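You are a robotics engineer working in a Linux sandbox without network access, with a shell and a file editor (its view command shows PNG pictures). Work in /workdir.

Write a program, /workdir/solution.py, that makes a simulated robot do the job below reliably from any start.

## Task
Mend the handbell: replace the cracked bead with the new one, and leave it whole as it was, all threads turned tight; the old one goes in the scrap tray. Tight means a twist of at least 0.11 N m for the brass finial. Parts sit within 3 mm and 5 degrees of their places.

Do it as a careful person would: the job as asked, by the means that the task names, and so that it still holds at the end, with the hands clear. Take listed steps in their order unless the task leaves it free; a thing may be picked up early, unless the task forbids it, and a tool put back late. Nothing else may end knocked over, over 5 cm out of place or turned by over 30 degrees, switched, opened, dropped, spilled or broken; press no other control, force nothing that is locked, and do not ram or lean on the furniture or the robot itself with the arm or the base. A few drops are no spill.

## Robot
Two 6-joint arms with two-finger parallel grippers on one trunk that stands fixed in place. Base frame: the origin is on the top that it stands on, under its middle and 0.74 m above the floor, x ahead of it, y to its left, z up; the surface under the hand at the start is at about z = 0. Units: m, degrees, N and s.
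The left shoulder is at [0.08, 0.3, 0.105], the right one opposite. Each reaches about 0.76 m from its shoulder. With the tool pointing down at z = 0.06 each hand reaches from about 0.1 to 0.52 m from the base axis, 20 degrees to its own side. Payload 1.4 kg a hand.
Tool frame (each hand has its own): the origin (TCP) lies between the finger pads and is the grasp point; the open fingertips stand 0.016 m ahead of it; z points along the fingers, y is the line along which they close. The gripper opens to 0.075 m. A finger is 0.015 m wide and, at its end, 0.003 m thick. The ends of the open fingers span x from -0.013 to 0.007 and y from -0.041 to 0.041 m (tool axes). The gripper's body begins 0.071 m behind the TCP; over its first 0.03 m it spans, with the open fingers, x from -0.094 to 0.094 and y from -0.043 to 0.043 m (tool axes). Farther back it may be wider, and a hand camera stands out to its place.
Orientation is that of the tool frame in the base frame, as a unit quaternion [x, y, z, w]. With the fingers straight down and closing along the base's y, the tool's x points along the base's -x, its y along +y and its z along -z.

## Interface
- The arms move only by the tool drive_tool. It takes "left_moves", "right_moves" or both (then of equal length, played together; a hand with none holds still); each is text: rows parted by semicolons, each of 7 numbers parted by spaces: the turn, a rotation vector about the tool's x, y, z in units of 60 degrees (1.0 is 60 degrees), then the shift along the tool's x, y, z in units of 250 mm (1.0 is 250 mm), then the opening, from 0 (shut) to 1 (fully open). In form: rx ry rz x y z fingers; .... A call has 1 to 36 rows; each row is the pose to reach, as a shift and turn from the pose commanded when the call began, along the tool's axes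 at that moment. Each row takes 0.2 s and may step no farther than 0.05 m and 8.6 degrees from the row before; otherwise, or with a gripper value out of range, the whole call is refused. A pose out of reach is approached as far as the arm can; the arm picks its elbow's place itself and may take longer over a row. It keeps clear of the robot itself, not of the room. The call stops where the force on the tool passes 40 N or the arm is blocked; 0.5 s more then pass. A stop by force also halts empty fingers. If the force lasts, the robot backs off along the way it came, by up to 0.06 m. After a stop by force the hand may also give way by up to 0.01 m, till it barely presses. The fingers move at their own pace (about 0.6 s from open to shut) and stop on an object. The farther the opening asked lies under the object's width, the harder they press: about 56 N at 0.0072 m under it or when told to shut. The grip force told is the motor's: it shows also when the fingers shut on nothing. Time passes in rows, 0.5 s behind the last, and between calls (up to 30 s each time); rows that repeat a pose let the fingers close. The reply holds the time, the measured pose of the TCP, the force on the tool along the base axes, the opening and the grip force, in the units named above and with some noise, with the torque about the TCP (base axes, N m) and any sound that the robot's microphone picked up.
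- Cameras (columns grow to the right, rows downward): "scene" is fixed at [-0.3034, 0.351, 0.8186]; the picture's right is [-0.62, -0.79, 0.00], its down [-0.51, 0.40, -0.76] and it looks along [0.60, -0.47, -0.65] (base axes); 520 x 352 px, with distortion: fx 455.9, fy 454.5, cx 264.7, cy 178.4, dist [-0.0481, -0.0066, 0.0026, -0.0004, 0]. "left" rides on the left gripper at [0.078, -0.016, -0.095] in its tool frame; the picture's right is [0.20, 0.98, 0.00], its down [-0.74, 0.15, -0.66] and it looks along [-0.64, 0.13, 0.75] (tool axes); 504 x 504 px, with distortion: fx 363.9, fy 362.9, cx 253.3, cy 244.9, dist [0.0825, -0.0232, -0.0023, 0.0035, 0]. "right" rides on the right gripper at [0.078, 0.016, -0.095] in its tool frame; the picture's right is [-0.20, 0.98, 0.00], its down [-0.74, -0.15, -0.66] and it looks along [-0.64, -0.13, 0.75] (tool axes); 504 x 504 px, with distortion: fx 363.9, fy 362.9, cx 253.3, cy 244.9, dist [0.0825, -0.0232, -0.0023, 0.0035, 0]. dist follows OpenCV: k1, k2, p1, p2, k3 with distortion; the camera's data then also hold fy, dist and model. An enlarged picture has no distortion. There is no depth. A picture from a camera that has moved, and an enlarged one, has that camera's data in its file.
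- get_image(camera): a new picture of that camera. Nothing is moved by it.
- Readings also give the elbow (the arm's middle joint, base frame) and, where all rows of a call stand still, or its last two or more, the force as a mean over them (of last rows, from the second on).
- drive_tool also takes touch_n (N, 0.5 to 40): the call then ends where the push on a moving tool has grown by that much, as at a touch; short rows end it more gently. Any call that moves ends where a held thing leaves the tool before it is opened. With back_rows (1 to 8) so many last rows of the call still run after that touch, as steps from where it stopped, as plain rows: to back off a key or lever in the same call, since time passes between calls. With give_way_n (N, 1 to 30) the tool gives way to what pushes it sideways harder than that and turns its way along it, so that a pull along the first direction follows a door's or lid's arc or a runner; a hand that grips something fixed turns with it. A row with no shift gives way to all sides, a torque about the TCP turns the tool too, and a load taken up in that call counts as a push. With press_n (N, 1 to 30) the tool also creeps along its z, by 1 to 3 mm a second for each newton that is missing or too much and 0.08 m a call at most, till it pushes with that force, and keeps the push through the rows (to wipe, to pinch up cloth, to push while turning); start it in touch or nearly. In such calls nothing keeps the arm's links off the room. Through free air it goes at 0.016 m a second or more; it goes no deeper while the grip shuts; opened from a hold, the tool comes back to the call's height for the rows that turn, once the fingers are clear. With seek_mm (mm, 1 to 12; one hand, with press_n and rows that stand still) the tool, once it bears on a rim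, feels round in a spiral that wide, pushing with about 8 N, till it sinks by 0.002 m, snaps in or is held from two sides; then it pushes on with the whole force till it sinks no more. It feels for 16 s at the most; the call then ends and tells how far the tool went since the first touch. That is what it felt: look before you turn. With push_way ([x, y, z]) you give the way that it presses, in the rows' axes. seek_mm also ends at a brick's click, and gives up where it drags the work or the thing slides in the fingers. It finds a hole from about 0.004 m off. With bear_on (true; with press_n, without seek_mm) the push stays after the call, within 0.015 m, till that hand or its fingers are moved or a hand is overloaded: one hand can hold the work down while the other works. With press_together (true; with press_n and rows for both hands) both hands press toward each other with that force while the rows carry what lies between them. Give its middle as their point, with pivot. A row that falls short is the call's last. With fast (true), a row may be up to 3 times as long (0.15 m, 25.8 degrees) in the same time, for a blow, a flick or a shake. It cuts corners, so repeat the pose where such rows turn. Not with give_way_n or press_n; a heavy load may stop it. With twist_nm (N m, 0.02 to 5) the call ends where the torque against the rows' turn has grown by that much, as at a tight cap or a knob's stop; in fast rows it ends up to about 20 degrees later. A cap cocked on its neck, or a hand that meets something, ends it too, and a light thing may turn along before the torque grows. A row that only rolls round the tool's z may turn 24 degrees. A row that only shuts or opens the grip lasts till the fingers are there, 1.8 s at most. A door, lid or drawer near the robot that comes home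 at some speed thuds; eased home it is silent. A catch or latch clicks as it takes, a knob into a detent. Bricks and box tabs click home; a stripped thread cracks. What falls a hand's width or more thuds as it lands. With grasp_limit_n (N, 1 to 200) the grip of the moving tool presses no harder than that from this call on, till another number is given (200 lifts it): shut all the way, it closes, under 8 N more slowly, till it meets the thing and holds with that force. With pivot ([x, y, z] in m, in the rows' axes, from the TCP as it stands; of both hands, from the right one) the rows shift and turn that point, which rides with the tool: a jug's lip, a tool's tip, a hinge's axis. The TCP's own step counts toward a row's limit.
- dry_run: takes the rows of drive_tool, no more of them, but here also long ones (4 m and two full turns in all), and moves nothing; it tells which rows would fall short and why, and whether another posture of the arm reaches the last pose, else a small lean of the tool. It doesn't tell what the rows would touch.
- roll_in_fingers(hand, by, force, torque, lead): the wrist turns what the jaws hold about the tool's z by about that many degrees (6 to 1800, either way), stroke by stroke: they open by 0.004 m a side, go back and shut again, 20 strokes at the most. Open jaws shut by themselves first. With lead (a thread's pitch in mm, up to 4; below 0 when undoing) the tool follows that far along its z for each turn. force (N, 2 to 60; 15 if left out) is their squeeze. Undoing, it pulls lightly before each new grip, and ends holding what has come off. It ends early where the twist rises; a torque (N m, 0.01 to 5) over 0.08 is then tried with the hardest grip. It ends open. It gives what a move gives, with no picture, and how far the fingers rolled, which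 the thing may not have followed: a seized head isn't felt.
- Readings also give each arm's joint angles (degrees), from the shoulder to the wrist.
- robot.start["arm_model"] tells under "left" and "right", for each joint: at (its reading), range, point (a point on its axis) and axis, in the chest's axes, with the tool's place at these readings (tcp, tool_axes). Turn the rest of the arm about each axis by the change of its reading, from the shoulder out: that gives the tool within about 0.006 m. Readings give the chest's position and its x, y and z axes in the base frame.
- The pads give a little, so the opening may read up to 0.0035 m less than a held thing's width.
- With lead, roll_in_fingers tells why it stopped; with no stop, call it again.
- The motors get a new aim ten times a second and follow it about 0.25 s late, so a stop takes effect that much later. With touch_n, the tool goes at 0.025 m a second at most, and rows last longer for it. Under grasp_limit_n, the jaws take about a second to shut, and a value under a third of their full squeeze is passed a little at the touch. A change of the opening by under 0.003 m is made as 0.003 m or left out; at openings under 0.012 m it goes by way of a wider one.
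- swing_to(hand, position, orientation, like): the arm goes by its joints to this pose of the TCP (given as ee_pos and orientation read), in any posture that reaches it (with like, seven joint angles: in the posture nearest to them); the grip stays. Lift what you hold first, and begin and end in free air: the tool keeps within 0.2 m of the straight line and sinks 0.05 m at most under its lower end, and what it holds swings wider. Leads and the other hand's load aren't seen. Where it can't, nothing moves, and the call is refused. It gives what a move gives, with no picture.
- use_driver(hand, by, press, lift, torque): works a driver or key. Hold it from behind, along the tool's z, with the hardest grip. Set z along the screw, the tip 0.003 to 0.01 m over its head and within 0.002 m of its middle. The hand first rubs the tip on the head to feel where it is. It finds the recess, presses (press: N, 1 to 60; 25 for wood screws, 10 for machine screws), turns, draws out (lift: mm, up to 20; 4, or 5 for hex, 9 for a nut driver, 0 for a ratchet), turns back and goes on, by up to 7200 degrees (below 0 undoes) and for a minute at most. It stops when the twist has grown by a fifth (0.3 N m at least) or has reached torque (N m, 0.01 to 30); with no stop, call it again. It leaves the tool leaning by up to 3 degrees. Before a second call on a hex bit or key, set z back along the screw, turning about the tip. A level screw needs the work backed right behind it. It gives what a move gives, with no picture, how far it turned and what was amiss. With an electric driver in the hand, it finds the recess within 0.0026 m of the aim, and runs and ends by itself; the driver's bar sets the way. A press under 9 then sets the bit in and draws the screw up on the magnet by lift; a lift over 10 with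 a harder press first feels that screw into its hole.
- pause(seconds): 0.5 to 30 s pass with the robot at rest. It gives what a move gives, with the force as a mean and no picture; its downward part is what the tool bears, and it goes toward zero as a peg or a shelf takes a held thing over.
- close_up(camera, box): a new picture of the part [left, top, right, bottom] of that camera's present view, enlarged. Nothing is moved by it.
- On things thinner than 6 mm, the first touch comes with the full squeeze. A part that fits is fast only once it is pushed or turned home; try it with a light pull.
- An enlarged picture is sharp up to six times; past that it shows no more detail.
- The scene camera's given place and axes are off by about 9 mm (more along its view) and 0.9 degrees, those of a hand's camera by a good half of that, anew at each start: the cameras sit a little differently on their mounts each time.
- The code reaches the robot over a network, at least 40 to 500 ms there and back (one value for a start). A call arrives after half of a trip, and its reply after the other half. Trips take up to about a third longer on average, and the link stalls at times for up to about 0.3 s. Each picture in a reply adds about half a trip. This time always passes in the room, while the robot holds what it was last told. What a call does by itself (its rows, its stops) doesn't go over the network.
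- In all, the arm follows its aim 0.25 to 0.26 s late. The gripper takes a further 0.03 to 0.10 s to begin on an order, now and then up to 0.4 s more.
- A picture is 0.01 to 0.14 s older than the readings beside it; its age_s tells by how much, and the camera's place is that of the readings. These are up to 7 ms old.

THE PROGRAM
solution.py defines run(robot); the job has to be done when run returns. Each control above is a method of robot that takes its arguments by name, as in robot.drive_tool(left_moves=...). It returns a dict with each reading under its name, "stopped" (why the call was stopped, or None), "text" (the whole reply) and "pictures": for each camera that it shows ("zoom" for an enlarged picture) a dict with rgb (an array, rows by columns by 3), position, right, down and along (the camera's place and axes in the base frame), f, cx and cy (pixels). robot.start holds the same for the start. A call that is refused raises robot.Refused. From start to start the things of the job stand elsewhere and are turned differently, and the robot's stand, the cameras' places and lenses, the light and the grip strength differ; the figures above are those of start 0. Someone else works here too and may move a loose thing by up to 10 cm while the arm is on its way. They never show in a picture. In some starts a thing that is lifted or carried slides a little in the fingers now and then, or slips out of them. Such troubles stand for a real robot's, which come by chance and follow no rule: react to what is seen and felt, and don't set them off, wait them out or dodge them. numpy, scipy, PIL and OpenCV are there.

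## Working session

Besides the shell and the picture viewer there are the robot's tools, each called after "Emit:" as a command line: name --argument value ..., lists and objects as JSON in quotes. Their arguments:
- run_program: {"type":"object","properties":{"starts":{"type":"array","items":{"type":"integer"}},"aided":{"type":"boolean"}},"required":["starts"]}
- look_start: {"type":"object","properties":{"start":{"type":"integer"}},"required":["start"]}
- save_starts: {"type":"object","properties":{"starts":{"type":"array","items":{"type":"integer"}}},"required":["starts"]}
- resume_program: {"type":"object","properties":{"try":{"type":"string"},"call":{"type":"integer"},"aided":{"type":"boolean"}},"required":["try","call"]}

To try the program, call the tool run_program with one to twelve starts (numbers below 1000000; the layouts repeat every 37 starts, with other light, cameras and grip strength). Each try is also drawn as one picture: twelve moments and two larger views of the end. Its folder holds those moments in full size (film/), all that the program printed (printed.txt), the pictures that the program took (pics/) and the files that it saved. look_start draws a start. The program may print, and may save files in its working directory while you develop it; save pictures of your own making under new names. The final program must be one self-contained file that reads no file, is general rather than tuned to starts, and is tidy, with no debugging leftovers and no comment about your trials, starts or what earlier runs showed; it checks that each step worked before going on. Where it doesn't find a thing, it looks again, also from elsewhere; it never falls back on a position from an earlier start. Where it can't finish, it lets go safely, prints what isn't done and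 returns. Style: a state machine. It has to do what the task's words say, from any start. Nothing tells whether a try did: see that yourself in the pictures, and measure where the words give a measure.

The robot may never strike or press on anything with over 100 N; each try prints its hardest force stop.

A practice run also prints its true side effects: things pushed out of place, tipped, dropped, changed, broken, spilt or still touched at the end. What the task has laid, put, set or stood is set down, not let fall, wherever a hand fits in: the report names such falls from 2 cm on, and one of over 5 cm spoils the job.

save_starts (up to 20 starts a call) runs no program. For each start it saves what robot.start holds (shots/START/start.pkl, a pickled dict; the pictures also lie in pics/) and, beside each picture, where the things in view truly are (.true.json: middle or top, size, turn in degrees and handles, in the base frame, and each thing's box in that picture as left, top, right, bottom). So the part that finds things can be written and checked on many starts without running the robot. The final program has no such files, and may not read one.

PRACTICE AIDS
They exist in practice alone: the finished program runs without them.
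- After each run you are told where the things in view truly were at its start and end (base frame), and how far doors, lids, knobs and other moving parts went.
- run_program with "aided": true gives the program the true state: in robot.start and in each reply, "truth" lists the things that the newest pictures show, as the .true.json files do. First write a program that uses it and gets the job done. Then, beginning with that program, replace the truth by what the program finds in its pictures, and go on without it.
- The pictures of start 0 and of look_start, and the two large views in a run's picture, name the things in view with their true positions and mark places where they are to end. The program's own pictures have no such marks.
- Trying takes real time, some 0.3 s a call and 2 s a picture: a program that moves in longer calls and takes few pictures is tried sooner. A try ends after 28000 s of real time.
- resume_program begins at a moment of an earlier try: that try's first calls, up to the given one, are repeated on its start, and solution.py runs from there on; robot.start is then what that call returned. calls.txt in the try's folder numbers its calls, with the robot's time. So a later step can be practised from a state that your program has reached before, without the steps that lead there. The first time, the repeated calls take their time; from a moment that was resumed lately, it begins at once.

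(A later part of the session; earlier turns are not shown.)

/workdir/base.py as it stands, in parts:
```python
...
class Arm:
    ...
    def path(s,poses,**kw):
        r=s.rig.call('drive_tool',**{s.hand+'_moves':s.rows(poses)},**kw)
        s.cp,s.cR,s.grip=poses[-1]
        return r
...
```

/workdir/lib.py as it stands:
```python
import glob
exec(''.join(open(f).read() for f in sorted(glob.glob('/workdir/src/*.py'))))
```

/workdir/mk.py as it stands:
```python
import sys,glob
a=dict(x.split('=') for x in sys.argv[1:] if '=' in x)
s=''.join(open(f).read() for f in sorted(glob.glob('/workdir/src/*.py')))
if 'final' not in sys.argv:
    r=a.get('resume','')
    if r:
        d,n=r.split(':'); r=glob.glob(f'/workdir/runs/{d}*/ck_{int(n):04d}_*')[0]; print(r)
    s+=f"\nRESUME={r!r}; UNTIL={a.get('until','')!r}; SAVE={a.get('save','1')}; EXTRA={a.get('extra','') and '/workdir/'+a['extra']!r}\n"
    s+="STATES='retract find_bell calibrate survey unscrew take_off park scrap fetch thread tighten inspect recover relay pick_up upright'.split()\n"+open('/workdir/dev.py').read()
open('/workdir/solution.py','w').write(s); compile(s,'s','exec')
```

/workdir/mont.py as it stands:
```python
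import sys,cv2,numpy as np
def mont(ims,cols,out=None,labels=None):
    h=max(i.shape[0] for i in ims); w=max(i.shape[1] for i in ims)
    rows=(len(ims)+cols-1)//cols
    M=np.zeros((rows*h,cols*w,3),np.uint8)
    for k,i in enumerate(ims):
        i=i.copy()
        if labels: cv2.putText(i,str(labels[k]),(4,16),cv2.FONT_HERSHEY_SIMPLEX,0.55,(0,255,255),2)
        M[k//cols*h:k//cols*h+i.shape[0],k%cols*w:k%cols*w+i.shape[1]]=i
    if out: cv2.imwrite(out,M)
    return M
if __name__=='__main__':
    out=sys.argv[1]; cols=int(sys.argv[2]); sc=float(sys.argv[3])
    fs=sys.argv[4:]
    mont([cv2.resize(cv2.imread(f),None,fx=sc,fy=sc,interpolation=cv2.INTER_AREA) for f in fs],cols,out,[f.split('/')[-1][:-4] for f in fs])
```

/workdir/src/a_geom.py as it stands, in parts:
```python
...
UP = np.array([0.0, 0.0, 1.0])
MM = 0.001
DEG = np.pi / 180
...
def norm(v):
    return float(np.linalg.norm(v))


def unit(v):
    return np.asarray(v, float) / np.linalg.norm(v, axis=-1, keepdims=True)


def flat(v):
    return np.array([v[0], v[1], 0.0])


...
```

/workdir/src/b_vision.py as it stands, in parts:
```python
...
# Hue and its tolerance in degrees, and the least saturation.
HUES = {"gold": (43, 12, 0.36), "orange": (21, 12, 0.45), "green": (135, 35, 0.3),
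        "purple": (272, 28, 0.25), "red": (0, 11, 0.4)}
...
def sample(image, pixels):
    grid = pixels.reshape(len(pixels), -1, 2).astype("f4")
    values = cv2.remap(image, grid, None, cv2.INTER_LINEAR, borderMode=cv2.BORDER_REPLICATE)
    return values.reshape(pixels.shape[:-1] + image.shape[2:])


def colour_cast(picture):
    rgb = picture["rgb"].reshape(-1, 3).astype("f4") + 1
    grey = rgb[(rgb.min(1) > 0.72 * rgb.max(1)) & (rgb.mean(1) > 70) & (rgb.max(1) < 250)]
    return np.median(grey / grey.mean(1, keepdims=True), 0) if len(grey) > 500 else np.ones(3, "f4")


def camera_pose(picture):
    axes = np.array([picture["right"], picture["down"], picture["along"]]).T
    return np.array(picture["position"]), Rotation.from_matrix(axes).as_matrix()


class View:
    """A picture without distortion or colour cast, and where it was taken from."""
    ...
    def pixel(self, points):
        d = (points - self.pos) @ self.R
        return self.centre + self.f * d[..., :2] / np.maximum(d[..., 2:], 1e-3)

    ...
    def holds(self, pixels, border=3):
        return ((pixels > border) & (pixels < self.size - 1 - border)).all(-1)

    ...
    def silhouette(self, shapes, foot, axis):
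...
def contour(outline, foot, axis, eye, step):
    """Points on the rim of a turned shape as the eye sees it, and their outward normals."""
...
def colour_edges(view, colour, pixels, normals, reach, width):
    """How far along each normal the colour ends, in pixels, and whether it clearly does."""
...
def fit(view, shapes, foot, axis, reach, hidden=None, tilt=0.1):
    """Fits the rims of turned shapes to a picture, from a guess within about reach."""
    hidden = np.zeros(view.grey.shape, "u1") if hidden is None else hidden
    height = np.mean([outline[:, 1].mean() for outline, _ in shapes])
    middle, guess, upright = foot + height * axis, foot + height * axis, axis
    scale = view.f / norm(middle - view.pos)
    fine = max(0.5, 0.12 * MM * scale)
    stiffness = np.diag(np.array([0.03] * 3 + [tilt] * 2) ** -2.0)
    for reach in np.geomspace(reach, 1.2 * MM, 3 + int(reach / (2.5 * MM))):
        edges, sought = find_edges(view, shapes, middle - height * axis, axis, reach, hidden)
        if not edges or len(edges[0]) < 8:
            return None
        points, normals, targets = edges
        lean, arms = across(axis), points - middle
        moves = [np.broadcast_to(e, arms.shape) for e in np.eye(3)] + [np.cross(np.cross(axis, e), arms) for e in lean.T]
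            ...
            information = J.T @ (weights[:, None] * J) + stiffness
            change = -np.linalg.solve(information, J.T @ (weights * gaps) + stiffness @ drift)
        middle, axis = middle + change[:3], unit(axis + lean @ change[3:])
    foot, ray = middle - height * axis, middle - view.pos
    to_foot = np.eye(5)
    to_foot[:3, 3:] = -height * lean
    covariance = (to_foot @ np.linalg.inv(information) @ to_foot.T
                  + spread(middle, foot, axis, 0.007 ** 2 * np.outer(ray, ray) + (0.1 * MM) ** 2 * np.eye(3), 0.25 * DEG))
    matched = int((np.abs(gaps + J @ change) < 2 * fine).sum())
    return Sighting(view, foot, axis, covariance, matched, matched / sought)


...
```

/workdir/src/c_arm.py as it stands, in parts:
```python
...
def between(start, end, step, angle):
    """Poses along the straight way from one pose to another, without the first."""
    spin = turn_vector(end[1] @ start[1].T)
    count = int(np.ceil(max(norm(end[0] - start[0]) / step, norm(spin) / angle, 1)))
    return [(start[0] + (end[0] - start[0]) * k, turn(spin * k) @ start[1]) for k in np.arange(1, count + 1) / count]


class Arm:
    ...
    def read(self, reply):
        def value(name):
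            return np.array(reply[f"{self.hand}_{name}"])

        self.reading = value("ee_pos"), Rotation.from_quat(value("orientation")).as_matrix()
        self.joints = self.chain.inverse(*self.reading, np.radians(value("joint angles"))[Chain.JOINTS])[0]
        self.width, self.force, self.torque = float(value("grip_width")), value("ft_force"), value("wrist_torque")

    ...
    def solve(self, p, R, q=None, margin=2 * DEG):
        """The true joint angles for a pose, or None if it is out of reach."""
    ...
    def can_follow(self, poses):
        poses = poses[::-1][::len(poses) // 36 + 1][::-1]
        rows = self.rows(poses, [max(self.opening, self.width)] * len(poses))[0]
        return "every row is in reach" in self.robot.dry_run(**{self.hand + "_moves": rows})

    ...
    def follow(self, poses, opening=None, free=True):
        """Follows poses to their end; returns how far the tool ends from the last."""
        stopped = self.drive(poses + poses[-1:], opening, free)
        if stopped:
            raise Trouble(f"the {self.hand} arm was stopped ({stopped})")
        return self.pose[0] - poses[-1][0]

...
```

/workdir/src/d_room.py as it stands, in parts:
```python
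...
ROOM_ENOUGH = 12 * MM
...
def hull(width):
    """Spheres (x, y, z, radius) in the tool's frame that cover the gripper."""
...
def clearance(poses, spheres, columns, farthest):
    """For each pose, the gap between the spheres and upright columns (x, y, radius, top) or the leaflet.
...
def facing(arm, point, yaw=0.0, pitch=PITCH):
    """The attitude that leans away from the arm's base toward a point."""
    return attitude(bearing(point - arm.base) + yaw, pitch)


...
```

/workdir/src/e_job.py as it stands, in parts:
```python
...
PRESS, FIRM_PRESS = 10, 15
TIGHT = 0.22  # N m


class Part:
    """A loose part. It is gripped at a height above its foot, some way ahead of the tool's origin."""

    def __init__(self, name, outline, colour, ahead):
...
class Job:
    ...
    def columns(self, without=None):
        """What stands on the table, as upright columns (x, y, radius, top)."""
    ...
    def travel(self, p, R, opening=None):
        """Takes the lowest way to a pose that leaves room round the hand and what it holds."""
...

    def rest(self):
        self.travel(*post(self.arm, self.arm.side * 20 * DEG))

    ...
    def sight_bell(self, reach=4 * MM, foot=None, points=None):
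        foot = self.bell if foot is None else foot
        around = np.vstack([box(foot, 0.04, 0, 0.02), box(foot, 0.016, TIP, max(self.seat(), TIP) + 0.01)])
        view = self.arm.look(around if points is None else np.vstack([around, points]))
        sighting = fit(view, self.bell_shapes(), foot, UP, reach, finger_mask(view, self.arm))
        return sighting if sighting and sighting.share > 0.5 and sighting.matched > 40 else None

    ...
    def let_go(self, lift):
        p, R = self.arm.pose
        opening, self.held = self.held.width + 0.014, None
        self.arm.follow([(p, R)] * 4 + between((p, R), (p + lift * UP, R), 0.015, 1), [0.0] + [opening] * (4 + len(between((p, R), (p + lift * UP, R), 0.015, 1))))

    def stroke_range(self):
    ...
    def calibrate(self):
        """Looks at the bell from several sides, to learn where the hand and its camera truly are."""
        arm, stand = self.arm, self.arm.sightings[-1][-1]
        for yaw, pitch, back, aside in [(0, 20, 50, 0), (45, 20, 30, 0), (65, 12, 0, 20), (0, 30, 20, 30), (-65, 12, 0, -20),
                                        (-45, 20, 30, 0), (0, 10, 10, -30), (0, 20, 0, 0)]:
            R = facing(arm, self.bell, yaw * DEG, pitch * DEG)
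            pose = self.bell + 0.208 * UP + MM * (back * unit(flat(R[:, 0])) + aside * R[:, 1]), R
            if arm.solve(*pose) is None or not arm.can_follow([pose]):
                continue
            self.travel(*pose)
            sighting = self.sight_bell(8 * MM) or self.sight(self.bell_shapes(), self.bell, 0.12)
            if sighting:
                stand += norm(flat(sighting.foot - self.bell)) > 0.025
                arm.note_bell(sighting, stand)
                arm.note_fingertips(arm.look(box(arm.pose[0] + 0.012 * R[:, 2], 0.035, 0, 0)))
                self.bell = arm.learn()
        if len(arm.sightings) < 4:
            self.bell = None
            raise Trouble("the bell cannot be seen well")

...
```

View /workdir/v/m.jpg

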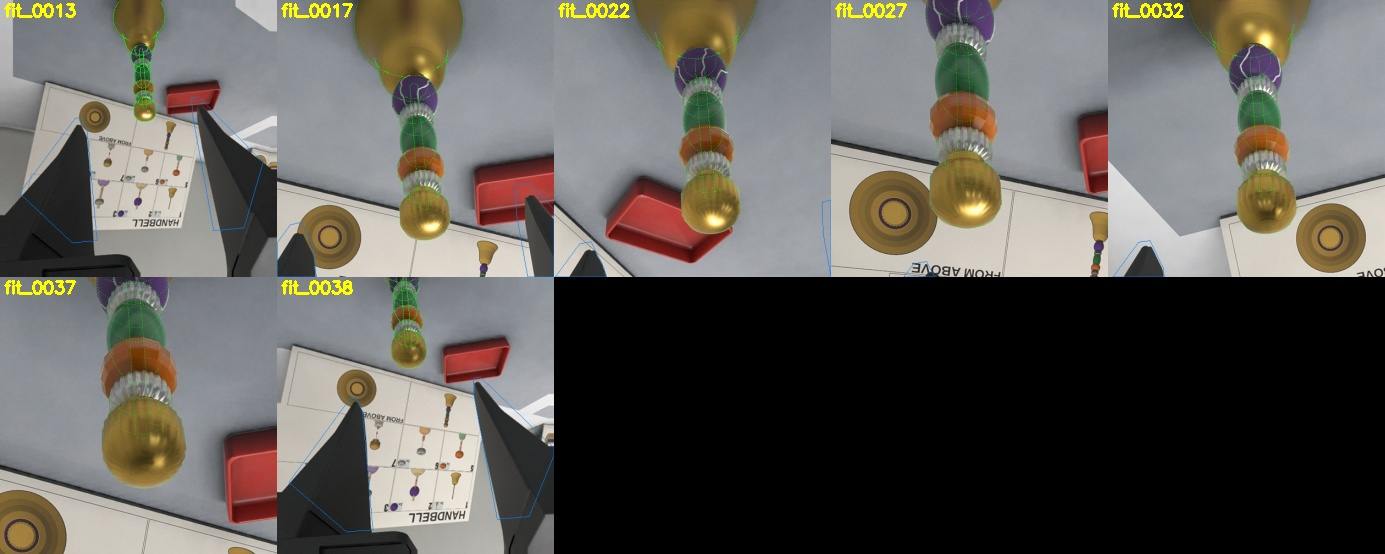

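```bash
cd /workdir && python mont.py v/m.png 2 1.5 runs/023_start1/fit_0037.jpg runs/023_start1/fit_0032.jpg; ls runs/023_start1/pics | head -40; cat runs/023_start1/pics/*zoom.json | head -c 600
```

```text
000_left.json
000_left.png
000_right.json
000_right.png
000_scene.json
000_scene.png
009_scene.json
009_scene.png
015_right.json
015_right.png
016_right.json
016_right.png
020_zoom.json
020_zoom.png
021_zoom.json
021_zoom.png
026_zoom.json
026_zoom.png
027_zoom.json
027_zoom.png
032_zoom.json
032_zoom.png
033_zoom.json
033_zoom.png
038_zoom.json
038_zoom.png
039_zoom.json
039_zoom.png
044_zoom.json
044_zoom.png
045_right.json
045_right.png
046_zoom.json
046_zoom.png
050_scene.json
050_scene.png
051_scene.json
051_scene.png
054_right.json
054_right.png
{"position": [0.1257, -0.2189, 0.2734], "right": [-0.4477, 0.8891, 0.0955], "down": [0.4899, 0.1545, 0.8579], "along": [0.7481, 0.4308, -0.5048], "f": 696.7, "cx": 249.7, "cy": 458.7, "age_s": 0.042}{"position": [0.1257, -0.2189, 0.2734], "right": [-0.4476, 0.8891, 0.0955], "down": [0.49, 0.1546, 0.8579], "along": [0.7481, 0.4308, -0.5049], "f": 713.8, "cx": 240.1, "cy": 335.1, "age_s": 0.037}{"position": [0.2249, -0.27, 0.2703], "right": [-0.9464, 0.3059, 0.1032], "down": [0.2327, 0.4245, 0.875], "along": [0.2238, 0.8522, -0.473], "f": 746.0, "cx": 291.2, "cy": 491.8, "age_s": 0.026}{"positio
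```

View /workdir/v/m.png

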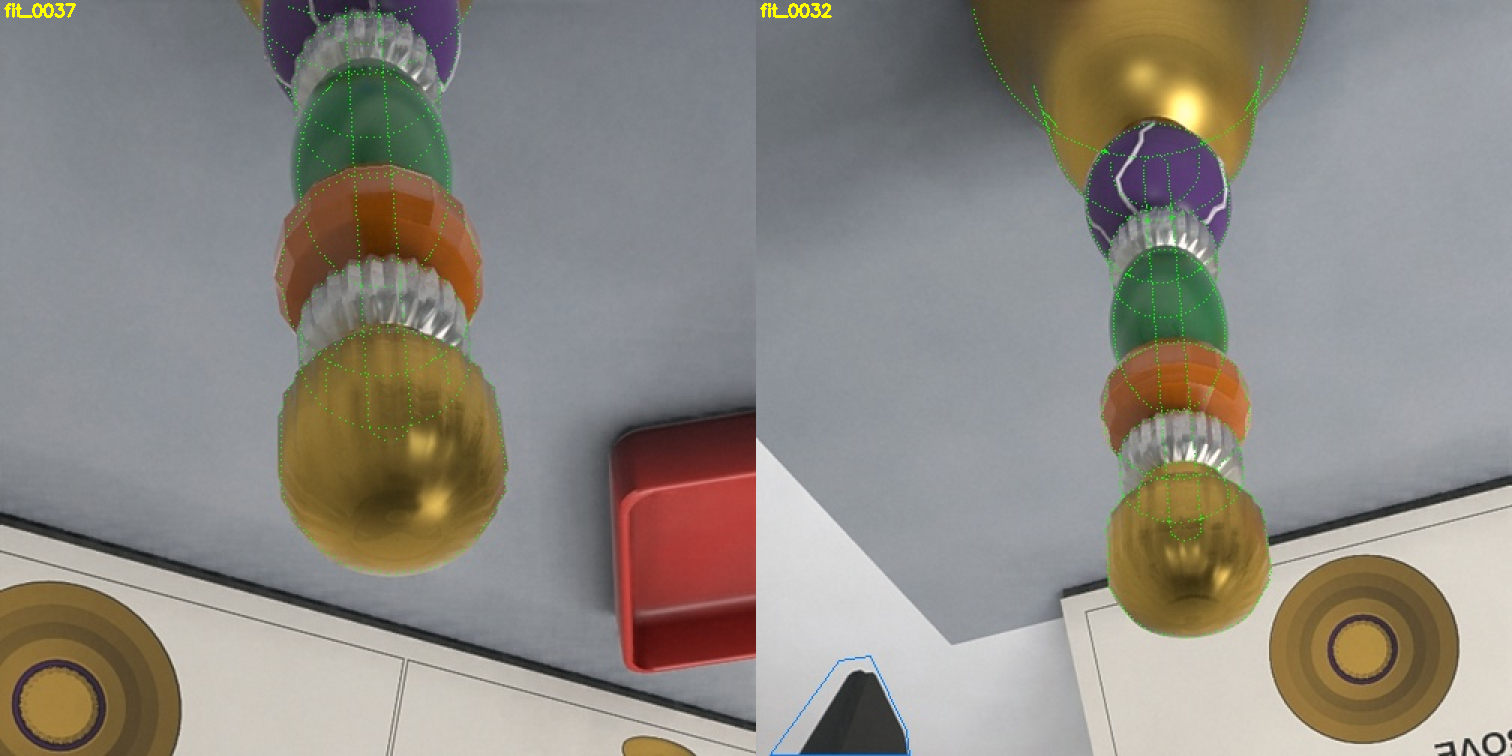

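```bash
cd /workdir && cat > u2.py <<'E'
from lib import *
import pickle,json,sys,os
def load(run):
    """fits of a run with their views"""
    F=pickle.load(open(f'{run}/fits.pkl','rb')); out=[]
    pics=[]
    for j in sorted(glob.glob(f'{run}/pics/*.json')):
        if 'true' in j: continue
        d=json.load(open(j)); d['file']=j[:-5]+'.png'; pics.append(d)
    casts={}
    for h in ('left','right'):
        f=f'{run}/pics/000_{h}.png'
        if os.path.exists(f): casts[h]=colour_cast({'rgb':cv2.imread(f)[...,::-1]})
    for f in F:
        c=[d for d in pics if abs(d['f']-f['f'])<1e-6 and abs(d['cx']-f['centre'][0])<1e-6 and abs(d['cy']-f['centre'][1])<1e-6]
        if not c: continue
        d=min(c,key=lambda d:abs(int(os.path.basename(d['file']).split('_')[0])-f['n']-3))
        d=dict(d,rgb=cv2.imread(d['file'])[...,::-1]); v=View(d,casts.get('right',np.ones(3)))
        f['raw']=camera_pose(d); v.pos,v.R,v.joints=f['pos'],f['R'],f['joints']; f['view']=v; out.append(f)
    return out
if __name__=='__main__':
  for run in sys.argv[1:]:
    for f in load(run):
        v=f['view']; cov=v.silhouette(f['shapes'],f['foot'],f['axis']); print(f['n'],int(v.f),end=': ')
        for o,c in f['shapes']:
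            if c not in HUES: continue
            sc=v.f/norm(f['foot']+o[:,1].mean()*f['axis']-v.pos)
            P,N=contour(o,f['foot'],f['axis'],v.pos,0.001); u=v.pixel(P); n=unit(v.pixel(P+1e-4*N)-u)
            k=v.holds(u,5)&(sample(cov,u+2*n)==0)
            if k.sum()<3: continue
            off,cl=colour_edges(v,c,u[k],n[k],max(1.2*MM*sc,2.5),max(4,0.8*MM*sc))
            print('%s %d cl%.2f %.2f±%.2f |'%(c[:3],k.sum(),cl.mean(),np.median(off[cl])/sc*1000 if cl.any() else 9,off[cl].std()/sc*1000 if cl.any() else 9),end=' ')
        print()
E
python u2.py runs/023_start1 runs/023_start3 2>&1 | cut -c1-200
```

```text
13 363: gol 206 cl0.90 0.01±0.48 | pur 45 cl0.87 0.09±0.11 | gre 45 cl0.80 -0.01±0.12 | ora 47 cl0.91 0.10±0.15 | gol 92 cl1.00 -0.12±0.18 | 
17 696: gol 155 cl0.75 0.06±0.18 | pur 42 cl0.88 0.10±0.14 | gre 42 cl0.71 0.12±0.14 | ora 46 cl0.93 0.11±0.32 | gol 94 cl1.00 -0.12±0.16 | 
22 746: gol 107 cl0.60 0.12±0.31 | pur 36 cl0.86 0.05±0.27 | gre 40 cl0.38 -0.13±0.09 | ora 45 cl0.96 -0.01±0.52 | gol 82 cl1.00 -0.07±0.20 | 
27 815: gol 7 cl0.71 -0.21±0.11 | pur 42 cl0.90 0.31±0.33 | gre 42 cl0.69 -0.01±0.19 | ora 43 cl0.88 0.10±0.36 | gol 94 cl0.85 -0.02±0.19 | 
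32 734: gol 105 cl0.59 0.13±0.28 | pur 36 cl0.78 0.10±0.47 | gre 40 cl0.62 0.05±0.11 | ora 44 cl0.95 -0.06±0.32 | gol 82 cl1.00 -0.09±0.25 | 
37 863: gol 8 cl0.25 0.11±0.03 | pur 28 cl0.71 0.03±0.26 | gre 30 cl0.53 0.07±0.15 | ora 42 cl0.67 -0.00±0.33 | gol 84 cl1.00 -0.03±0.31 | 
38 363: gol 11 cl0.00 9.00±9.00 | pur 30 cl0.60 0.05±0.10 | gre 32 cl0.56 0.29±0.13 | ora 42 cl0.83 0.03±0.24 | gol 84 cl1.00 -0.07±0.21 | 
13 363: gol 292 cl0.97 -0.02±0.46 | pur 48 cl0.71 0.15±0.72 | gre 46 cl0.80 -0.01±0.21 | ora 50 cl0.92 0.07±0.16 | gol 90 cl0.92 -0.04±0.25 | 
17 740: gol 126 cl0.62 0.10±0.32 | pur 36 cl0.75 0.10±0.31 | gre 41 cl0.73 -0.16±0.25 | ora 46 cl0.91 0.08±0.43 | gol 80 cl0.68 -0.04±0.19 | 
18 363: gol 129 cl0.80 0.11±0.38 | pur 39 cl0.67 0.11±0.90 | gre 43 cl0.74 0.07±0.17 | ora 45 cl0.84 0.01±0.19 | gol 80 cl0.70 -0.17±0.15 | 
23 790: gol 88 cl0.53 0.07±0.38 | pur 34 cl0.74 0.17±0.49 | gre 38 cl0.24 -0.03±0.23 | ora 44 cl0.84 0.02±0.46 | gol 82 cl1.00 -0.04±0.21 | 
28 868: pur 32 cl0.84 0.02±0.37 | gre 42 cl0.57 0.09±0.16 | ora 46 cl0.96 0.15±0.37 | gol 92 cl0.50 -0.01±0.33 | 
29 363: pur 34 cl0.74 -0.09±0.57 | gre 42 cl0.81 0.05±0.18 | ora 46 cl0.93 0.00±0.19 | gol 90 cl0.47 0.02±0.53 | 
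34 790: gol 90 cl0.56 0.07±0.33 | pur 34 cl0.79 0.23±0.25 | gre 38 cl0.84 0.12±0.12 | ora 44 cl0.91 -0.07±0.45 | gol 82 cl1.00 -0.08±0.21 | 
39 942: pur 21 cl0.57 0.04±0.20 | gre 28 cl0.21 -0.07±0.20 | ora 42 cl0.88 0.01±0.47 | gol 82 cl0.91 0.07±0.41 | 
40 363: pur 23 cl0.52 -0.06±0.09 | gre 31 cl0.55 0.06±0.19 | ora 42 cl0.81 0.09±0.26 | gol 82 cl0.95 -0.04±0.23 | 
55 363: pur 114 cl0.00 9.00±9.00 | 
```

```bash
cd /workdir && python -c "
import cv2,numpy as np
a=cv2.imread('runs/023_start1/pics/044_zoom.png')[20:200,160:340]; b=cv2.imread('runs/023_start3/pics/'+sorted(f for f in __import__('os').listdir('runs/023_start3/pics') if f.endswith('zoom.png'))[2])[130:310,170:350]
cv2.imwrite('v/m.png',cv2.resize(np.hstack([a,b]),None,fx=4,fy=4,interpolation=cv2.INTER_NEAREST))"
```

```text
(no output)
```

View /workdir/v/m.png

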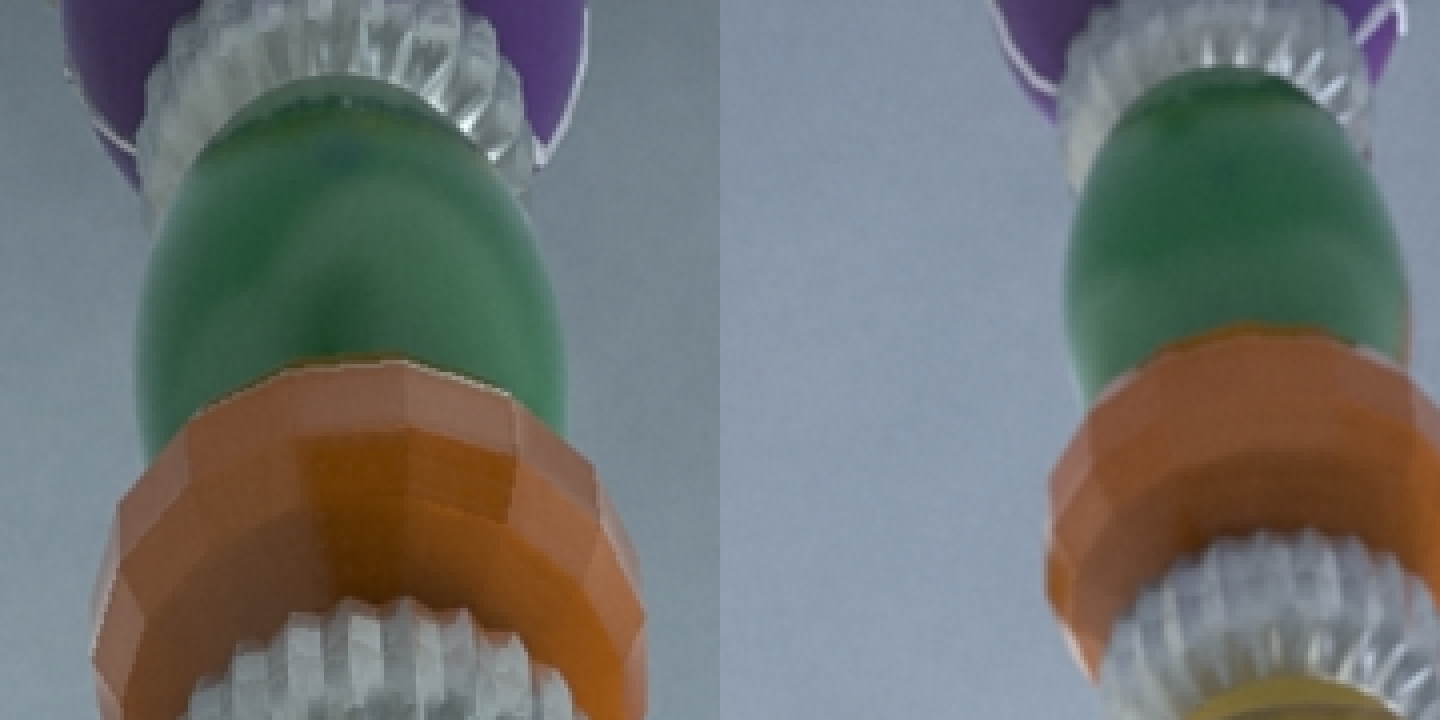

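```bash
cd /workdir && python - <<'E'
s=open('src/b_vision.py').read()
s=s.replace("fine = max(0.5, 0.12 * MM * scale)","fine = max(0.5, 0.2 * MM * scale)")
s=s.replace("matched = int((np.abs(gaps + J @ change) < 2 * fine).sum())","matched = int((np.abs(gaps + J @ change) < 2.5 * fine).sum())")
s=s.replace('"green": (135, 35, 0.3)','"green": (140, 35, 0.22)')
open('src/b_vision.py','w').write(s)
s=open('src/e_job.py').read()
a=s.index("        for yaw, pitch, back, aside in"); b=s.index("            self.travel(*pose)\n")
s=s[:a]+'''        for yaw, pitch, back, height in CALIBRATION_VIEWS:
            R = facing(arm, self.bell, yaw * DEG, pitch * DEG)
            poses = [(self.bell + MM * (height * UP + share * back * unit(flat(R[:, 0]))), R) for share in (1, 0.7, 0.4)]
            pose = next((pose for pose in poses if self.has_room(pose)), None)
            if pose is None:
                continue
'''+s[b:]
s=s.replace('''TIGHT = 0.22  # N m
''','''TIGHT = 0.22  # N m

# Yaw and pitch in degrees, and how far back from the bell and how high the tool stands, in mm.
CALIBRATION_VIEWS = [(0, 15, 60, 210), (45, 15, 50, 210), (70, 15, 110, 110), (75, 10, 30, 200), (25, 28, 100, 235),
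                     (-25, 5, 60, 170), (-70, 15, 110, 110), (-75, 10, 30, 200), (-45, 15, 50, 210), (0, 20, 20, 200)]
''')
s=s.replace('''    def rest(self):''','''    def has_room(self, pose):
        return (self.arm.solve(*pose) is not None
                and clearance([pose], hull(self.arm.width), self.columns(), self.bell[0] + 0.02)[0] > ROOM_ENOUGH
                and self.arm.can_follow([pose]))

    def rest(self):''')
s=s.replace("sighting.share > 0.5 and sighting.matched > 40","sighting.share > 0.4 and sighting.matched > 30")
s=s.replace('''        opening, self.held = self.held.width + 0.014, None
        self.arm.follow([(p, R)] * 4 + between((p, R), (p + lift * UP, R), 0.015, 1), [0.0] + [opening] * (4 + len(between((p, R), (p + lift * UP, R), 0.015, 1))))
''','''        poses = [(p, R)] * 5 + between((p, R), (p + lift * UP, R), 0.015, 1)
        opening, self.held = self.held.width + 0.014, None
        self.arm.follow(poses, [0.0] + [opening] * len(poses))
''')
open('src/e_job.py','w').write(s)
E
python mk.py
```

```text
(no output)
```

Emit:
run_program --starts '[1,3]' --aided true

```text
start 1: the program ran to its end; ended at 501 s after 273 calls; force stops 0; side effects: none; picture: runs/024_start1/film.png
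truly, at the start (base frame, m): brass bell middle [0.26, -0.14, 0.077], turned -117.0 degrees; new bead middle [0.211, -0.167, 0.012], turned -90.0 degrees; silver fluted bead middle [0.26, -0.14, 0.091], turned -117.0 degrees; green barrel bead middle [0.26, -0.14, 0.108], turned -117.0 degrees; orange faceted bead middle [0.26, -0.14, 0.128], turned -117.0 degrees; brass finial middle [0.26, -0.14, 0.158], turned -117.0 degrees; cracked bead middle [0.26, -0.14, 0.074], turned -117.0 degrees; scrap top [0.36, 0.048, 0.004], turned 126.0 degrees; teal stone middle [0.37, 0.445, 0.009], turned -90.0 degrees; pink bead stock jar middle [0.63, -0.41, 0.054], turned -81.0 degrees; scrap tray middle [0.36, 0.048, 0.012], turned 126.0 degrees; leaflet middle [0.548, -0.033, 0.133], turned -90.0 degrees; leaflet middle [0.594, 0.69, 0.133], turned -90.0 degrees
truly, at the end (base frame, m): brass bell middle [0.261, -0.133, 0.077], turned -114.0 degrees; new bead middle [0.211, -0.167, 0.012], turned -90.0 degrees; silver fluted bead middle [0.144, -0.064, 0.005], turned -81.0 degrees; green barrel bead middle [0.258, -0.024, 0.013], turned -98.0 degrees; orange faceted bead middle [0.27, -0.229, 0.008], turned -133.0 degrees; silver fluted bead middle [0.169, -0.107, 0.005], turned -91.0 degrees; brass finial middle [0.215, -0.065, 0.012], turned -107.0 degrees; cracked bead middle [0.363, 0.051, 0.016], turned -113.0 degrees; scrap top [0.36, 0.048, 0.004], turned 126.0 degrees; scrap tray middle [0.36, 0.048, 0.012], turned 126.0 degrees; leaflet middle [0.548, -0.033, 0.133], turned -90.0 degrees; teal stone middle [0.37, 0.445, 0.009], turned -90.0 degrees
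#273 fetch: the right arm finds no free way
 in run
    state = state() or self.choose()
            ~~~~~^^
  File "solution.py", line 1327, in w
    try: return g(self)
                ~^^^^^^
  File "solution.py", line 1157, in fetch
    self.travel(*part.grasp(part.place + HOVER * UP, R), part.width + 0.016)
    ~~~~~~~~~~~^^^^^^^^^^^^^^^^^^^^^^^^^^^^^^^^^^^^^^^^^^^^^^^^^^^^^^^^^^^^^
  File "solution.py", line 832, in travel
    raise Trouble(f"the {arm.hand} arm finds no free way")
<run_path>.Trouble: the right arm finds no free way

calls 273 t 494 cpu 10 last fetch

start 3: the program ran to its end; ended at 473 s after 311 calls; force stops 0; side effects: none; picture: runs/024_start3/film.png
truly, at the start (base frame, m): brass bell middle [0.337, -0.097, 0.077], turned -151.0 degrees; new bead middle [0.308, -0.19, 0.012], turned -121.0 degrees; silver fluted bead middle [0.337, -0.097, 0.091], turned -151.0 degrees; green barrel bead middle [0.337, -0.097, 0.108], turned -151.0 degrees; orange faceted bead middle [0.337, -0.097, 0.128], turned -151.0 degrees; brass finial middle [0.337, -0.097, 0.158], turned -151.0 degrees; cracked bead middle [0.337, -0.097, 0.074], turned -151.0 degrees; scrap top [0.285, 0.037, 0.004], turned 43.0 degrees; teal stone middle [0.37, 0.395, 0.009], turned -90.0 degrees; blue stone middle [0.37, 0.455, 0.008], turned -90.0 degrees; pink bead stock jar middle [0.63, -0.46, 0.054], turned -81.0 degrees; scrap tray middle [0.285, 0.037, 0.012], turned 43.0 degrees; leaflet middle [0.598, 0.046, 0.133], turned -91.0 degrees; leaflet middle [0.594, 0.64, 0.133], turned -90.0 degrees
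truly, at the end (base frame, m): brass bell middle [0.34, -0.099, 0.077], turned -150.0 degrees; new bead middle [0.34, -0.099, 0.074], turned -93.0 degrees; silver fluted bead middle [0.196, -0.256, 0.005], turned -176.0 degrees; green barrel bead middle [0.185, -0.112, 0.013], turned -128.0 degrees; orange faceted bead middle [0.205, -0.038, 0.008], turned -125.0 degrees; silver fluted bead middle [0.232, -0.148, 0.005], turned -141.0 degrees; brass finial middle [0.238, -0.095, 0.012], turned -149.0 degrees; cracked bead middle [0.293, 0.036, 0.016], turned -147.0 degrees; scrap top [0.285, 0.037, 0.004], turned 43.0 degrees; teal stone middle [0.37, 0.395, 0.009], turned -90.0 degrees; scrap tray middle [0.285, 0.037, 0.012], turned 43.0 degrees; pink bead stock jar middle [0.63, -0.46, 0.054], turned -81.0 degrees
#311 fetch: the fingers missed the lower silver bead
self.choose()
            ~~~~~^^
  File "solution.py", line 1327, in w
    try: return g(self)
                ~^^^^^^
  File "solution.py", line 1169, in fetch
    self.close_on(part, locate, R, TURNING_GRIP if part is self.finial else GRIP_FORCE)
    ~~~~~~~~~~~~~^^^^^^^^^^^^^^^^^^^^^^^^^^^^^^^^^^^^^^^^^^^^^^^^^^^^^^^^^^^^^^^^^^^^^^
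  File "solution.py", line 926, in close_on
    raise Trouble(f"the fingers missed the {part.name}")
<run_path>.Trouble: the fingers missed the lower silver bead

calls 311 t 473 cpu 10 last fetch
```

```bash
cd /workdir && grep -E "errors|tray" runs/024_start*/log.txt; awk '/== .* unscrew/{f=1} f' runs/024_start3/log.txt | grep -E "bell|press" | cut -c1-150 | awk 'NR%4<2' | head -20; awk '/== .* take_off/{f=1} f' runs/024_start3/log.txt | cut -c1-150 | (head -42; echo ...; tail -62)
```

```text
runs/024_start1/log.txt:   errors [ 0.   0.5 -1.5 -0.3  2.6  0.6 -0.   0.2  0.6] [-1.6 -2.3  7.2] [-0.1 -0.1 -0.5] 7 3 [ 267.3 -140.9    0. ] err[ 7.3 -0.9  0. ] tilt 0 yaw -117.0 finial z 0.158 yaw -117.0
runs/024_start1/log.txt:   tray [368.9  49.8   0. ] [360.  48.  12.] bead [ 222.9 -174.1    0. ] [ 211. -167.   12.]
runs/024_start3/log.txt:   errors [ 0.3 -0.3 -0.6  2.   0.3  2.4  0.   0.2  0.1] [-4.7  3.8  4.5] [ 1.2 -0.2  0.4] 9 7 [330.6 -95.9   0. ] err[-6.4  1.1  0. ] tilt 0 yaw -151.0 finial z 0.158 yaw -151.0
runs/024_start3/log.txt:   tray [284.2  33.2   0. ] [285.  37.  12.] bead [ 301.6 -190.4    0. ] [ 308. -190.   12.]
   bell [329.2 -94.2  -0.3] err[-7.8  2.8 -0.3] tilt 0 yaw -151.0 finial z 0.158 yaw -151.0
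   bell [330.1 -94.5  -0.1] err[-6.9  2.5 -0.1] tilt 0 yaw -151.0 finial z 0.158 yaw -14.0
  #83 drive r 22 {'press_n': 10} p[339.6 -90.9 165.3] w23.0 F[-4.5 -2.1 11.1] Tz-0.08  
  #90 drive r 22 {'press_n': 10} p[339.7 -91.1 165.3] w23.1 F[-3.2 -2.6 11.8] Tz-0.10  
   bell [330.4 -94.3  -0. ] err[-7.6  2.7 -0. ] tilt 0 yaw -150.0 finial z 0.159 yaw -97.0
   bell [330.5 -94.2  -0. ] err[-7.5  2.8 -0. ] tilt 0 yaw -150.0 finial z 0.159 yaw 43.0
  #102 drive r 22 {'press_n': 10} p[340.1 -91.1 166.4] w23.1 F[-3.9 -1.2 12.7] Tz-0.09  
   bell [331.2 -94.1  -0.1] err[-6.8  2.9 -0.1] tilt 0 yaw -150.0 finial z 0.16 yaw -39.0
   bell [332.  -95.7   0.2] err[-6.   1.3  0.2] tilt 0 yaw -150.0 finial z 0.16 yaw -39.0
   bell [331.6 -94.7  -0.1] err[-7.4  1.3 -0.1] tilt 0 yaw -150.0 finial z 0.16 yaw 98.0
  #119 drive r 22 {'press_n': 10} p[340.6 -90.7 165.7] w23.0 F[-3.8 -1.6 12.4] Tz-0.13  
   bell [331.7 -94.   -0. ] err[-7.3  2.  -0. ] tilt 0 yaw -149.0 finial z 0.161 yaw 14.0
  #129 drive r 22 {'press_n': 10} p[340.9 -90.6 167.7] w23.1 F[-3.6 -1.5 10.6] Tz-0.10  
   bell [332.9 -95.4   0.1] err[-6.1  0.6  0.1] tilt 0 yaw -149.0 finial z 0.161 yaw 154.0
  #138 drive r 22 {'press_n': 10} p[341.2 -91.9 167. ] w23.1 F[-4.7 -1.3 10.9] Tz-0.11  
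   bell [331.6 -94.9  -0. ] err[-7.4  2.1 -0. ] tilt 0 yaw -149.0 finial z 0.162 yaw 73.0
   bell [332.5 -96.   -0.1] err[-6.5  1.  -0.1] tilt 0 yaw -149.0 finial z 0.162 yaw 73.0
   bell [331.6 -94.5   0. ] err[-7.4  2.5  0. ] tilt 0 yaw -149.0 finial z 0.162 yaw -149.0
  #157 drive r 22 {'press_n': 10} p[341.2 -90.6 167.2] w23.0 F[-2.8 -2.2 10.7] Tz-0.12  
  #164 drive r 22 {'press_n': 10} p[341.4 -90.5 169.3] w23.1 F[-3.8 -1.9 12.6] Tz-0.12  
== #187 take_off t=317 held=None stack=5
  #189 drive r 11  p[335.2 -97.9 189.5] w37.9 F[-4.7 -3.8 -4.8] Tz0.06  
  #190 fit silverx7  d[-0.5  0.8 -0.1] axis[-0.5 -0.4] n128 share 0.70
   bell [327.9 -99.1  -0.1] err[-8.1  0.9 -0.1] tilt 0 yaw -149.0 finial z 0.012 yaw -149.0
  #191 drive r 3  p[333.9 -96.8 156. ] w37.9 F[5.1 2.7 2.8] Tz-0.01  
  #192 fit silverx7  d[-0.4  1.7  0.1] axis[-0.4 -0.3] n141 share 0.62
   bell [327.  -97.8  -0.1] err[-9.   2.2 -0.1] tilt 0 yaw -149.0 finial z 0.012 yaw -149.0
  #193 drive r 2  p[334.8 -96.1 155.6] w37.9 F[4.2 2.9 3.7] Tz0.06  
  #194 fit silverx7  d[0.3 0.7 0.1] axis[-0.4 -0.4] n142 share 0.62
   bell [326.8 -97.7  -0.1] err[-9.2  2.3 -0.1] tilt 0 yaw -149.0 finial z 0.012 yaw -149.0
  #195 drive r 2  p[333.3 -94.9 156.5] w37.9 F[ 1.8 -0.2 -0.3] Tz0.03  
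  #196 fit silverx7  d[ 0.1  0.2 -0.2] axis[-0.3 -0.3] n139 share 0.61
   bell [326.4 -98.   -0.2] err[-9.6  2.  -0.2] tilt 0 yaw -149.0 finial z 0.012 yaw -149.0
  #197 drive r 2  p[332.8 -96.4 156.1] w37.9 F[-4.6 -2.5 -3.6] Tz-0.03  
  #198 drive r 3 {'grasp_limit_n': 25} p[333.7 -96.  156.3] w18.9 F[-4.7 -2.6  0.1] Tz0.00  
   held upper silver bead [ 2.5  0.  17.4] [-19.5   0.2 -53.9] err[-9.3  1.7 -0.2] tilt 0 yaw -148.0
  #199 drive r 5  p[333.8 -96.6 189. ] w18.9 F[-5.1 -3.1 -4.4] Tz-0.01  
== #199 park t=330 held=upper silver bead stack=4
  #202 drive r 11  p[ 228.7 -140.4   54.5] w18.9 F[-0.5  0.2  3.3] Tz0.00  
   held upper silver bead [ 2.5  0.  17.4] [-19.5   0.2 -53.9] err[-9.8  3.   0.4] tilt 0 yaw -141.0
  #203 drive r 4  p[ 228.1 -140.6   23.7] w18.9 F[0.9 0.3 2. ] Tz-0.08  
  #204 drive r 4  p[ 227.9 -140.3   21.7] w18.9 F[-1.  -2.5 20.2] Tz-0.05  
  #205 drive r 9  p[ 228.6 -140.2   56.9] w33.9 F[-0.3 -1.5 -2.1] Tz0.03  
   part upper silver bead [ 221.4 -143.9    1.9] err[-10.6   4.1   1.9] tilt 0 yaw -141.0
== #205 take_off t=339 held=None stack=4
  #207 drive r 9  p[333.4 -96.3 188.9] w41.9 F[-4.  -3.2 -4.3] Tz0.05  
  #208 fit orangex6  d[ 1.9 -1.3  0.8] axis[-0.1 -0.2] n165 share 0.68
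   bell [328.5 -99.4   0.1] err[-7.5  0.6  0.1] tilt 0 yaw -149.0 finial z 0.012 yaw -149.0
  #209 drive r 4  p[335.3 -96.8 141.7] w41.9 F[4.8 4.1 2. ] Tz-0.03  
  #210 fit orangex6  d[ 0.3  1.2 -1. ] axis[ 0.1 -0. ] n157 share 0.54
   bell [328.4 -98.5  -0.3] err[-7.6  1.5 -0.3] tilt 0 yaw -149.0 finial z 0.012 yaw -149.0
  #211 drive r 3 {'grasp_limit_n': 25} p[335.4 -96.8 141.4] w23.9 F[3.6 4.6 2.8] Tz-0.03  
  #212 fit orangex1  d[ 5.6  1.5 -4.3] axis[-0.6  0. ] n51 share 0.44
   held orange bead [ 2.1 -0.  18.2] [-19.6  -0.2 -53.8] err[-8.3  2.2 -1.1] tilt 0 yaw -150.0
  #213 drive r 6  p[335.3 -97.7 189.7] w23.9 F[-4.8 -3.3 -4.4] Tz0.01  
== #213 park t=348 held=orange bead stack=3
  #216 drive r 13  p[200.5 -26.7  56.6] w23.9 F[-0.9  0.4  2.3] Tz0.08  
  #217 fit orangex1  d[ 3.7  2.3 -3.3] axis[0.1 0.4] n81 share 0.73
   held orange bead [ 2.2 -0.  18.8] [-19.9  -0.5 -53.7] err[-8.3  4.5  0.7] tilt 0 yaw -124.0
  #218 drive r 4  p[200.5 -28.2  25.7] w23.9 F[-1.2 -0.2  2.2] Tz-0.06  
  #219 drive r 4  p[200.8 -27.6  23.5] w23.9 F[-2.8 -3.9 15.8] Tz0.00  
  #220 drive r 9  p[203.9 -27.4  57.9] w37.9 F[-0.3 -0.5 -4.1] Tz0.03  
...
  #276 drive r 7  p[289.4  50.7  31.6] w26.7 F[ 3.   2.5 10.6] Tz-0.03  
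  #277 drive r 10  p[287.8  51.5  78.4] w40.7 F[ 0.3 -0.4 -2.8] Tz-0.01  
== #277 fetch t=426 held=None stack=0
  #280 drive r 25  p[ 308.  -190.2   58.1] w43.8 F[ 0.  -0.1  2.4] Tz0.05  
  #281 fit purplex1  d[-1.2  2.2 -0.4] axis[ 0.  -0.4] n135 share 0.80
   part new bead [ 300.1 -188.3   -0.2] err[-7.9  1.7 -0.2] tilt 0 yaw -121.0
  #282 drive r 2  p[ 306.2 -186.6   39.6] w43.8 F[-0.3 -2.1  1.6] Tz0.05  
  #283 drive r 3  p[ 306.3 -185.8   22.2] w43.8 F[-1.1 -0.4  3. ] Tz0.06  
  #284 fit purplex1  d[ 1.3  1.9 -1.5] axis[-0.1 -0.4] n127 share 0.74
   part new bead [ 300.2 -186.5   -0.7] err[-7.8  3.5 -0.7] tilt 0 yaw -121.0
  #285 drive r 2  p[ 307.3 -183.6   22.2] w43.8 F[-2.  -1.5  1.1] Tz0.04  
  #286 drive r 3 {'grasp_limit_n': 25} p[ 307.1 -182.3   21.5] w26.3 F[ 1.3 -1.4  1.7] Tz0.03  
  #287 drive r 4  p[ 307.5 -182.5   54.9] w26.3 F[ 1.3  0.3 -2.3] Tz0.06  
  #288 fit purplex1  d[ 4.3 -0.7 -3.5] axis[-0.4  0.1] n82 share 0.65
   held new bead [ 4.  -0.  20.5] [-19.6   0.2 -53.8] err[-7.4  3.3 -1.4] tilt 0 yaw -121.0
== #288 thread t=439 held=new bead stack=0
  #290 drive r 16  p[338.2 -96.2 193.1] w26.3 F[4.7 4.2 2.3] Tz-0.05  
  #291 fit purplex1  d[ 4.5  0.9 -3.1] axis[-0.2 -0.1] n67 share 0.50
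   held new bead [ 3.7 -0.  21.2] [-19.7  -0.  -53.8] err[-7.6  4.  -1.1] tilt 0 yaw -94.0
  #292 fit goldx2  d[ 3.4  3.  -3.3] axis[ 0.4 -0.2] n246 share 0.95
   bell [332.8 -96.5  -0.4] err[-7.2  2.5 -0.4] tilt 0 yaw -150.0 finial z 0.012 yaw -149.0
  #293 drive r 3  p[338.8 -94.9 181.7] w26.3 F[4.8 3.8 2.9] Tz-0.03  
  #294 drive r 2  p[340.1 -95.  181.4] w26.3 F[-1.7 -1.2 -1.2] Tz-0.08  
  #295 drive r 2  p[339.3 -93.5 182.5] w26.3 F[ 2.2  0.9 -1. ] Tz0.09  
  #296 drive r 2  p[340.  -94.7 182.8] w26.3 F[-0.8 -0.4 -1.1] Tz0.01  
  #297 drive r 2  p[338.6 -94.3 181.5] w26.3 F[4.8 3.5 3.6] Tz0.05  
  #298 drive r 5  p[340.  -94.7 170.2] w26.3 F[4.8 3.9 3.2] Tz-0.10  
  #299 drive r 12  p[339.6 -93.2  89.9] w26.3 F[-1.   0.4 11.3] Tz-0.10  
  #300 drive r 14  p[338.4 -92.3 196.1] w41.3 F[-5.1 -3.7 -4.5] Tz0.00  
== #300 fetch t=458 held=None stack=1
  #303 drive r 12  p[ 274.2 -271.3   56.9] w37.2 F[2.9 0.7 1.1] Tz-0.09  
   part lower silver bead [ 267.4 -269.9    1.5] 
  #304 drive r 2  p[ 273.5 -271.3   39.7] w37.2 F[-0.8  0.   2.6] Tz-0.02  
  #305 drive r 3  p[ 272.  -271.1   21.1] w37.2 F[-0.1  0.9  4.3] Tz-0.04  
   part lower silver bead [ 267.4 -269.9    1.5] 
  #306 drive r 2  p[ 272.2 -271.3   20.9] w37.2 F[-5.5 -0.5  5.7] Tz-0.06  
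   part lower silver bead [ 267.4 -269.9    1.5] 
  #307 drive r 2  p[ 272.  -270.7   21. ] w37.2 F[-0.2 -1.2  9.2] Tz0.06  
   part lower silver bead [ 267.4 -269.9    1.5] 
  #308 drive r 2  p[ 272.  -271.9   20.8] w37.2 F[-4.3  1.1 12.8] Tz0.06  
   part lower silver bead [ 267.4 -269.9    1.5] 
  #309 drive r 2  p[ 272.  -271.4   20.9] w37.2 F[-7.4 -0.8  9.7] Tz0.00  
  #310 drive r 3 {'grasp_limit_n': 25} p[ 274.2 -269.7   20.9] w0.0 F[-0.7 -0.7 10.6] Tz0.06  
  #311 drive r 3  p[ 276.5 -284.1   22.7] w37.4 F[-2.4 -6.2 10.1] Tz0.05  
!! trouble the fingers missed the lower silver bead
Traceback (most recent call last):
  File "solution.py", line 1340, in run
    else: JOB.run(getattr(JOB, os.path.basename(RESUME)[8:-4]) if RESUME else JOB.retract)
          ~~~~~~~^^^^^^^^^^^^^^^^^^^^^^^^^^^^^^^^^^^^^^^^^^^^^^^^^^^^^^^^^^^^^^^^^^^^^^^^^
  File "solution.py", line 1233, in run
    state = state() or self.choose()
            ~~~~~^^
  File "solution.py", line 1327, in w
    try: return g(self)
                ~^^^^^^
  File "solution.py", line 1169, in fetch
    self.close_on(part, locate, R, TURNING_GRIP if part is self.finial else GRIP_FORCE)
    ~~~~~~~~~~~~~^^^^^^^^^^^^^^^^^^^^^^^^^^^^^^^^^^^^^^^^^^^^^^^^^^^^^^^^^^^^^^^^^^^^^^
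  File "solution.py", line 926, in close_on
    raise Trouble(f"the fingers missed the {part.name}")
<run_path>.Trouble: the fingers missed the lower silver bead
```

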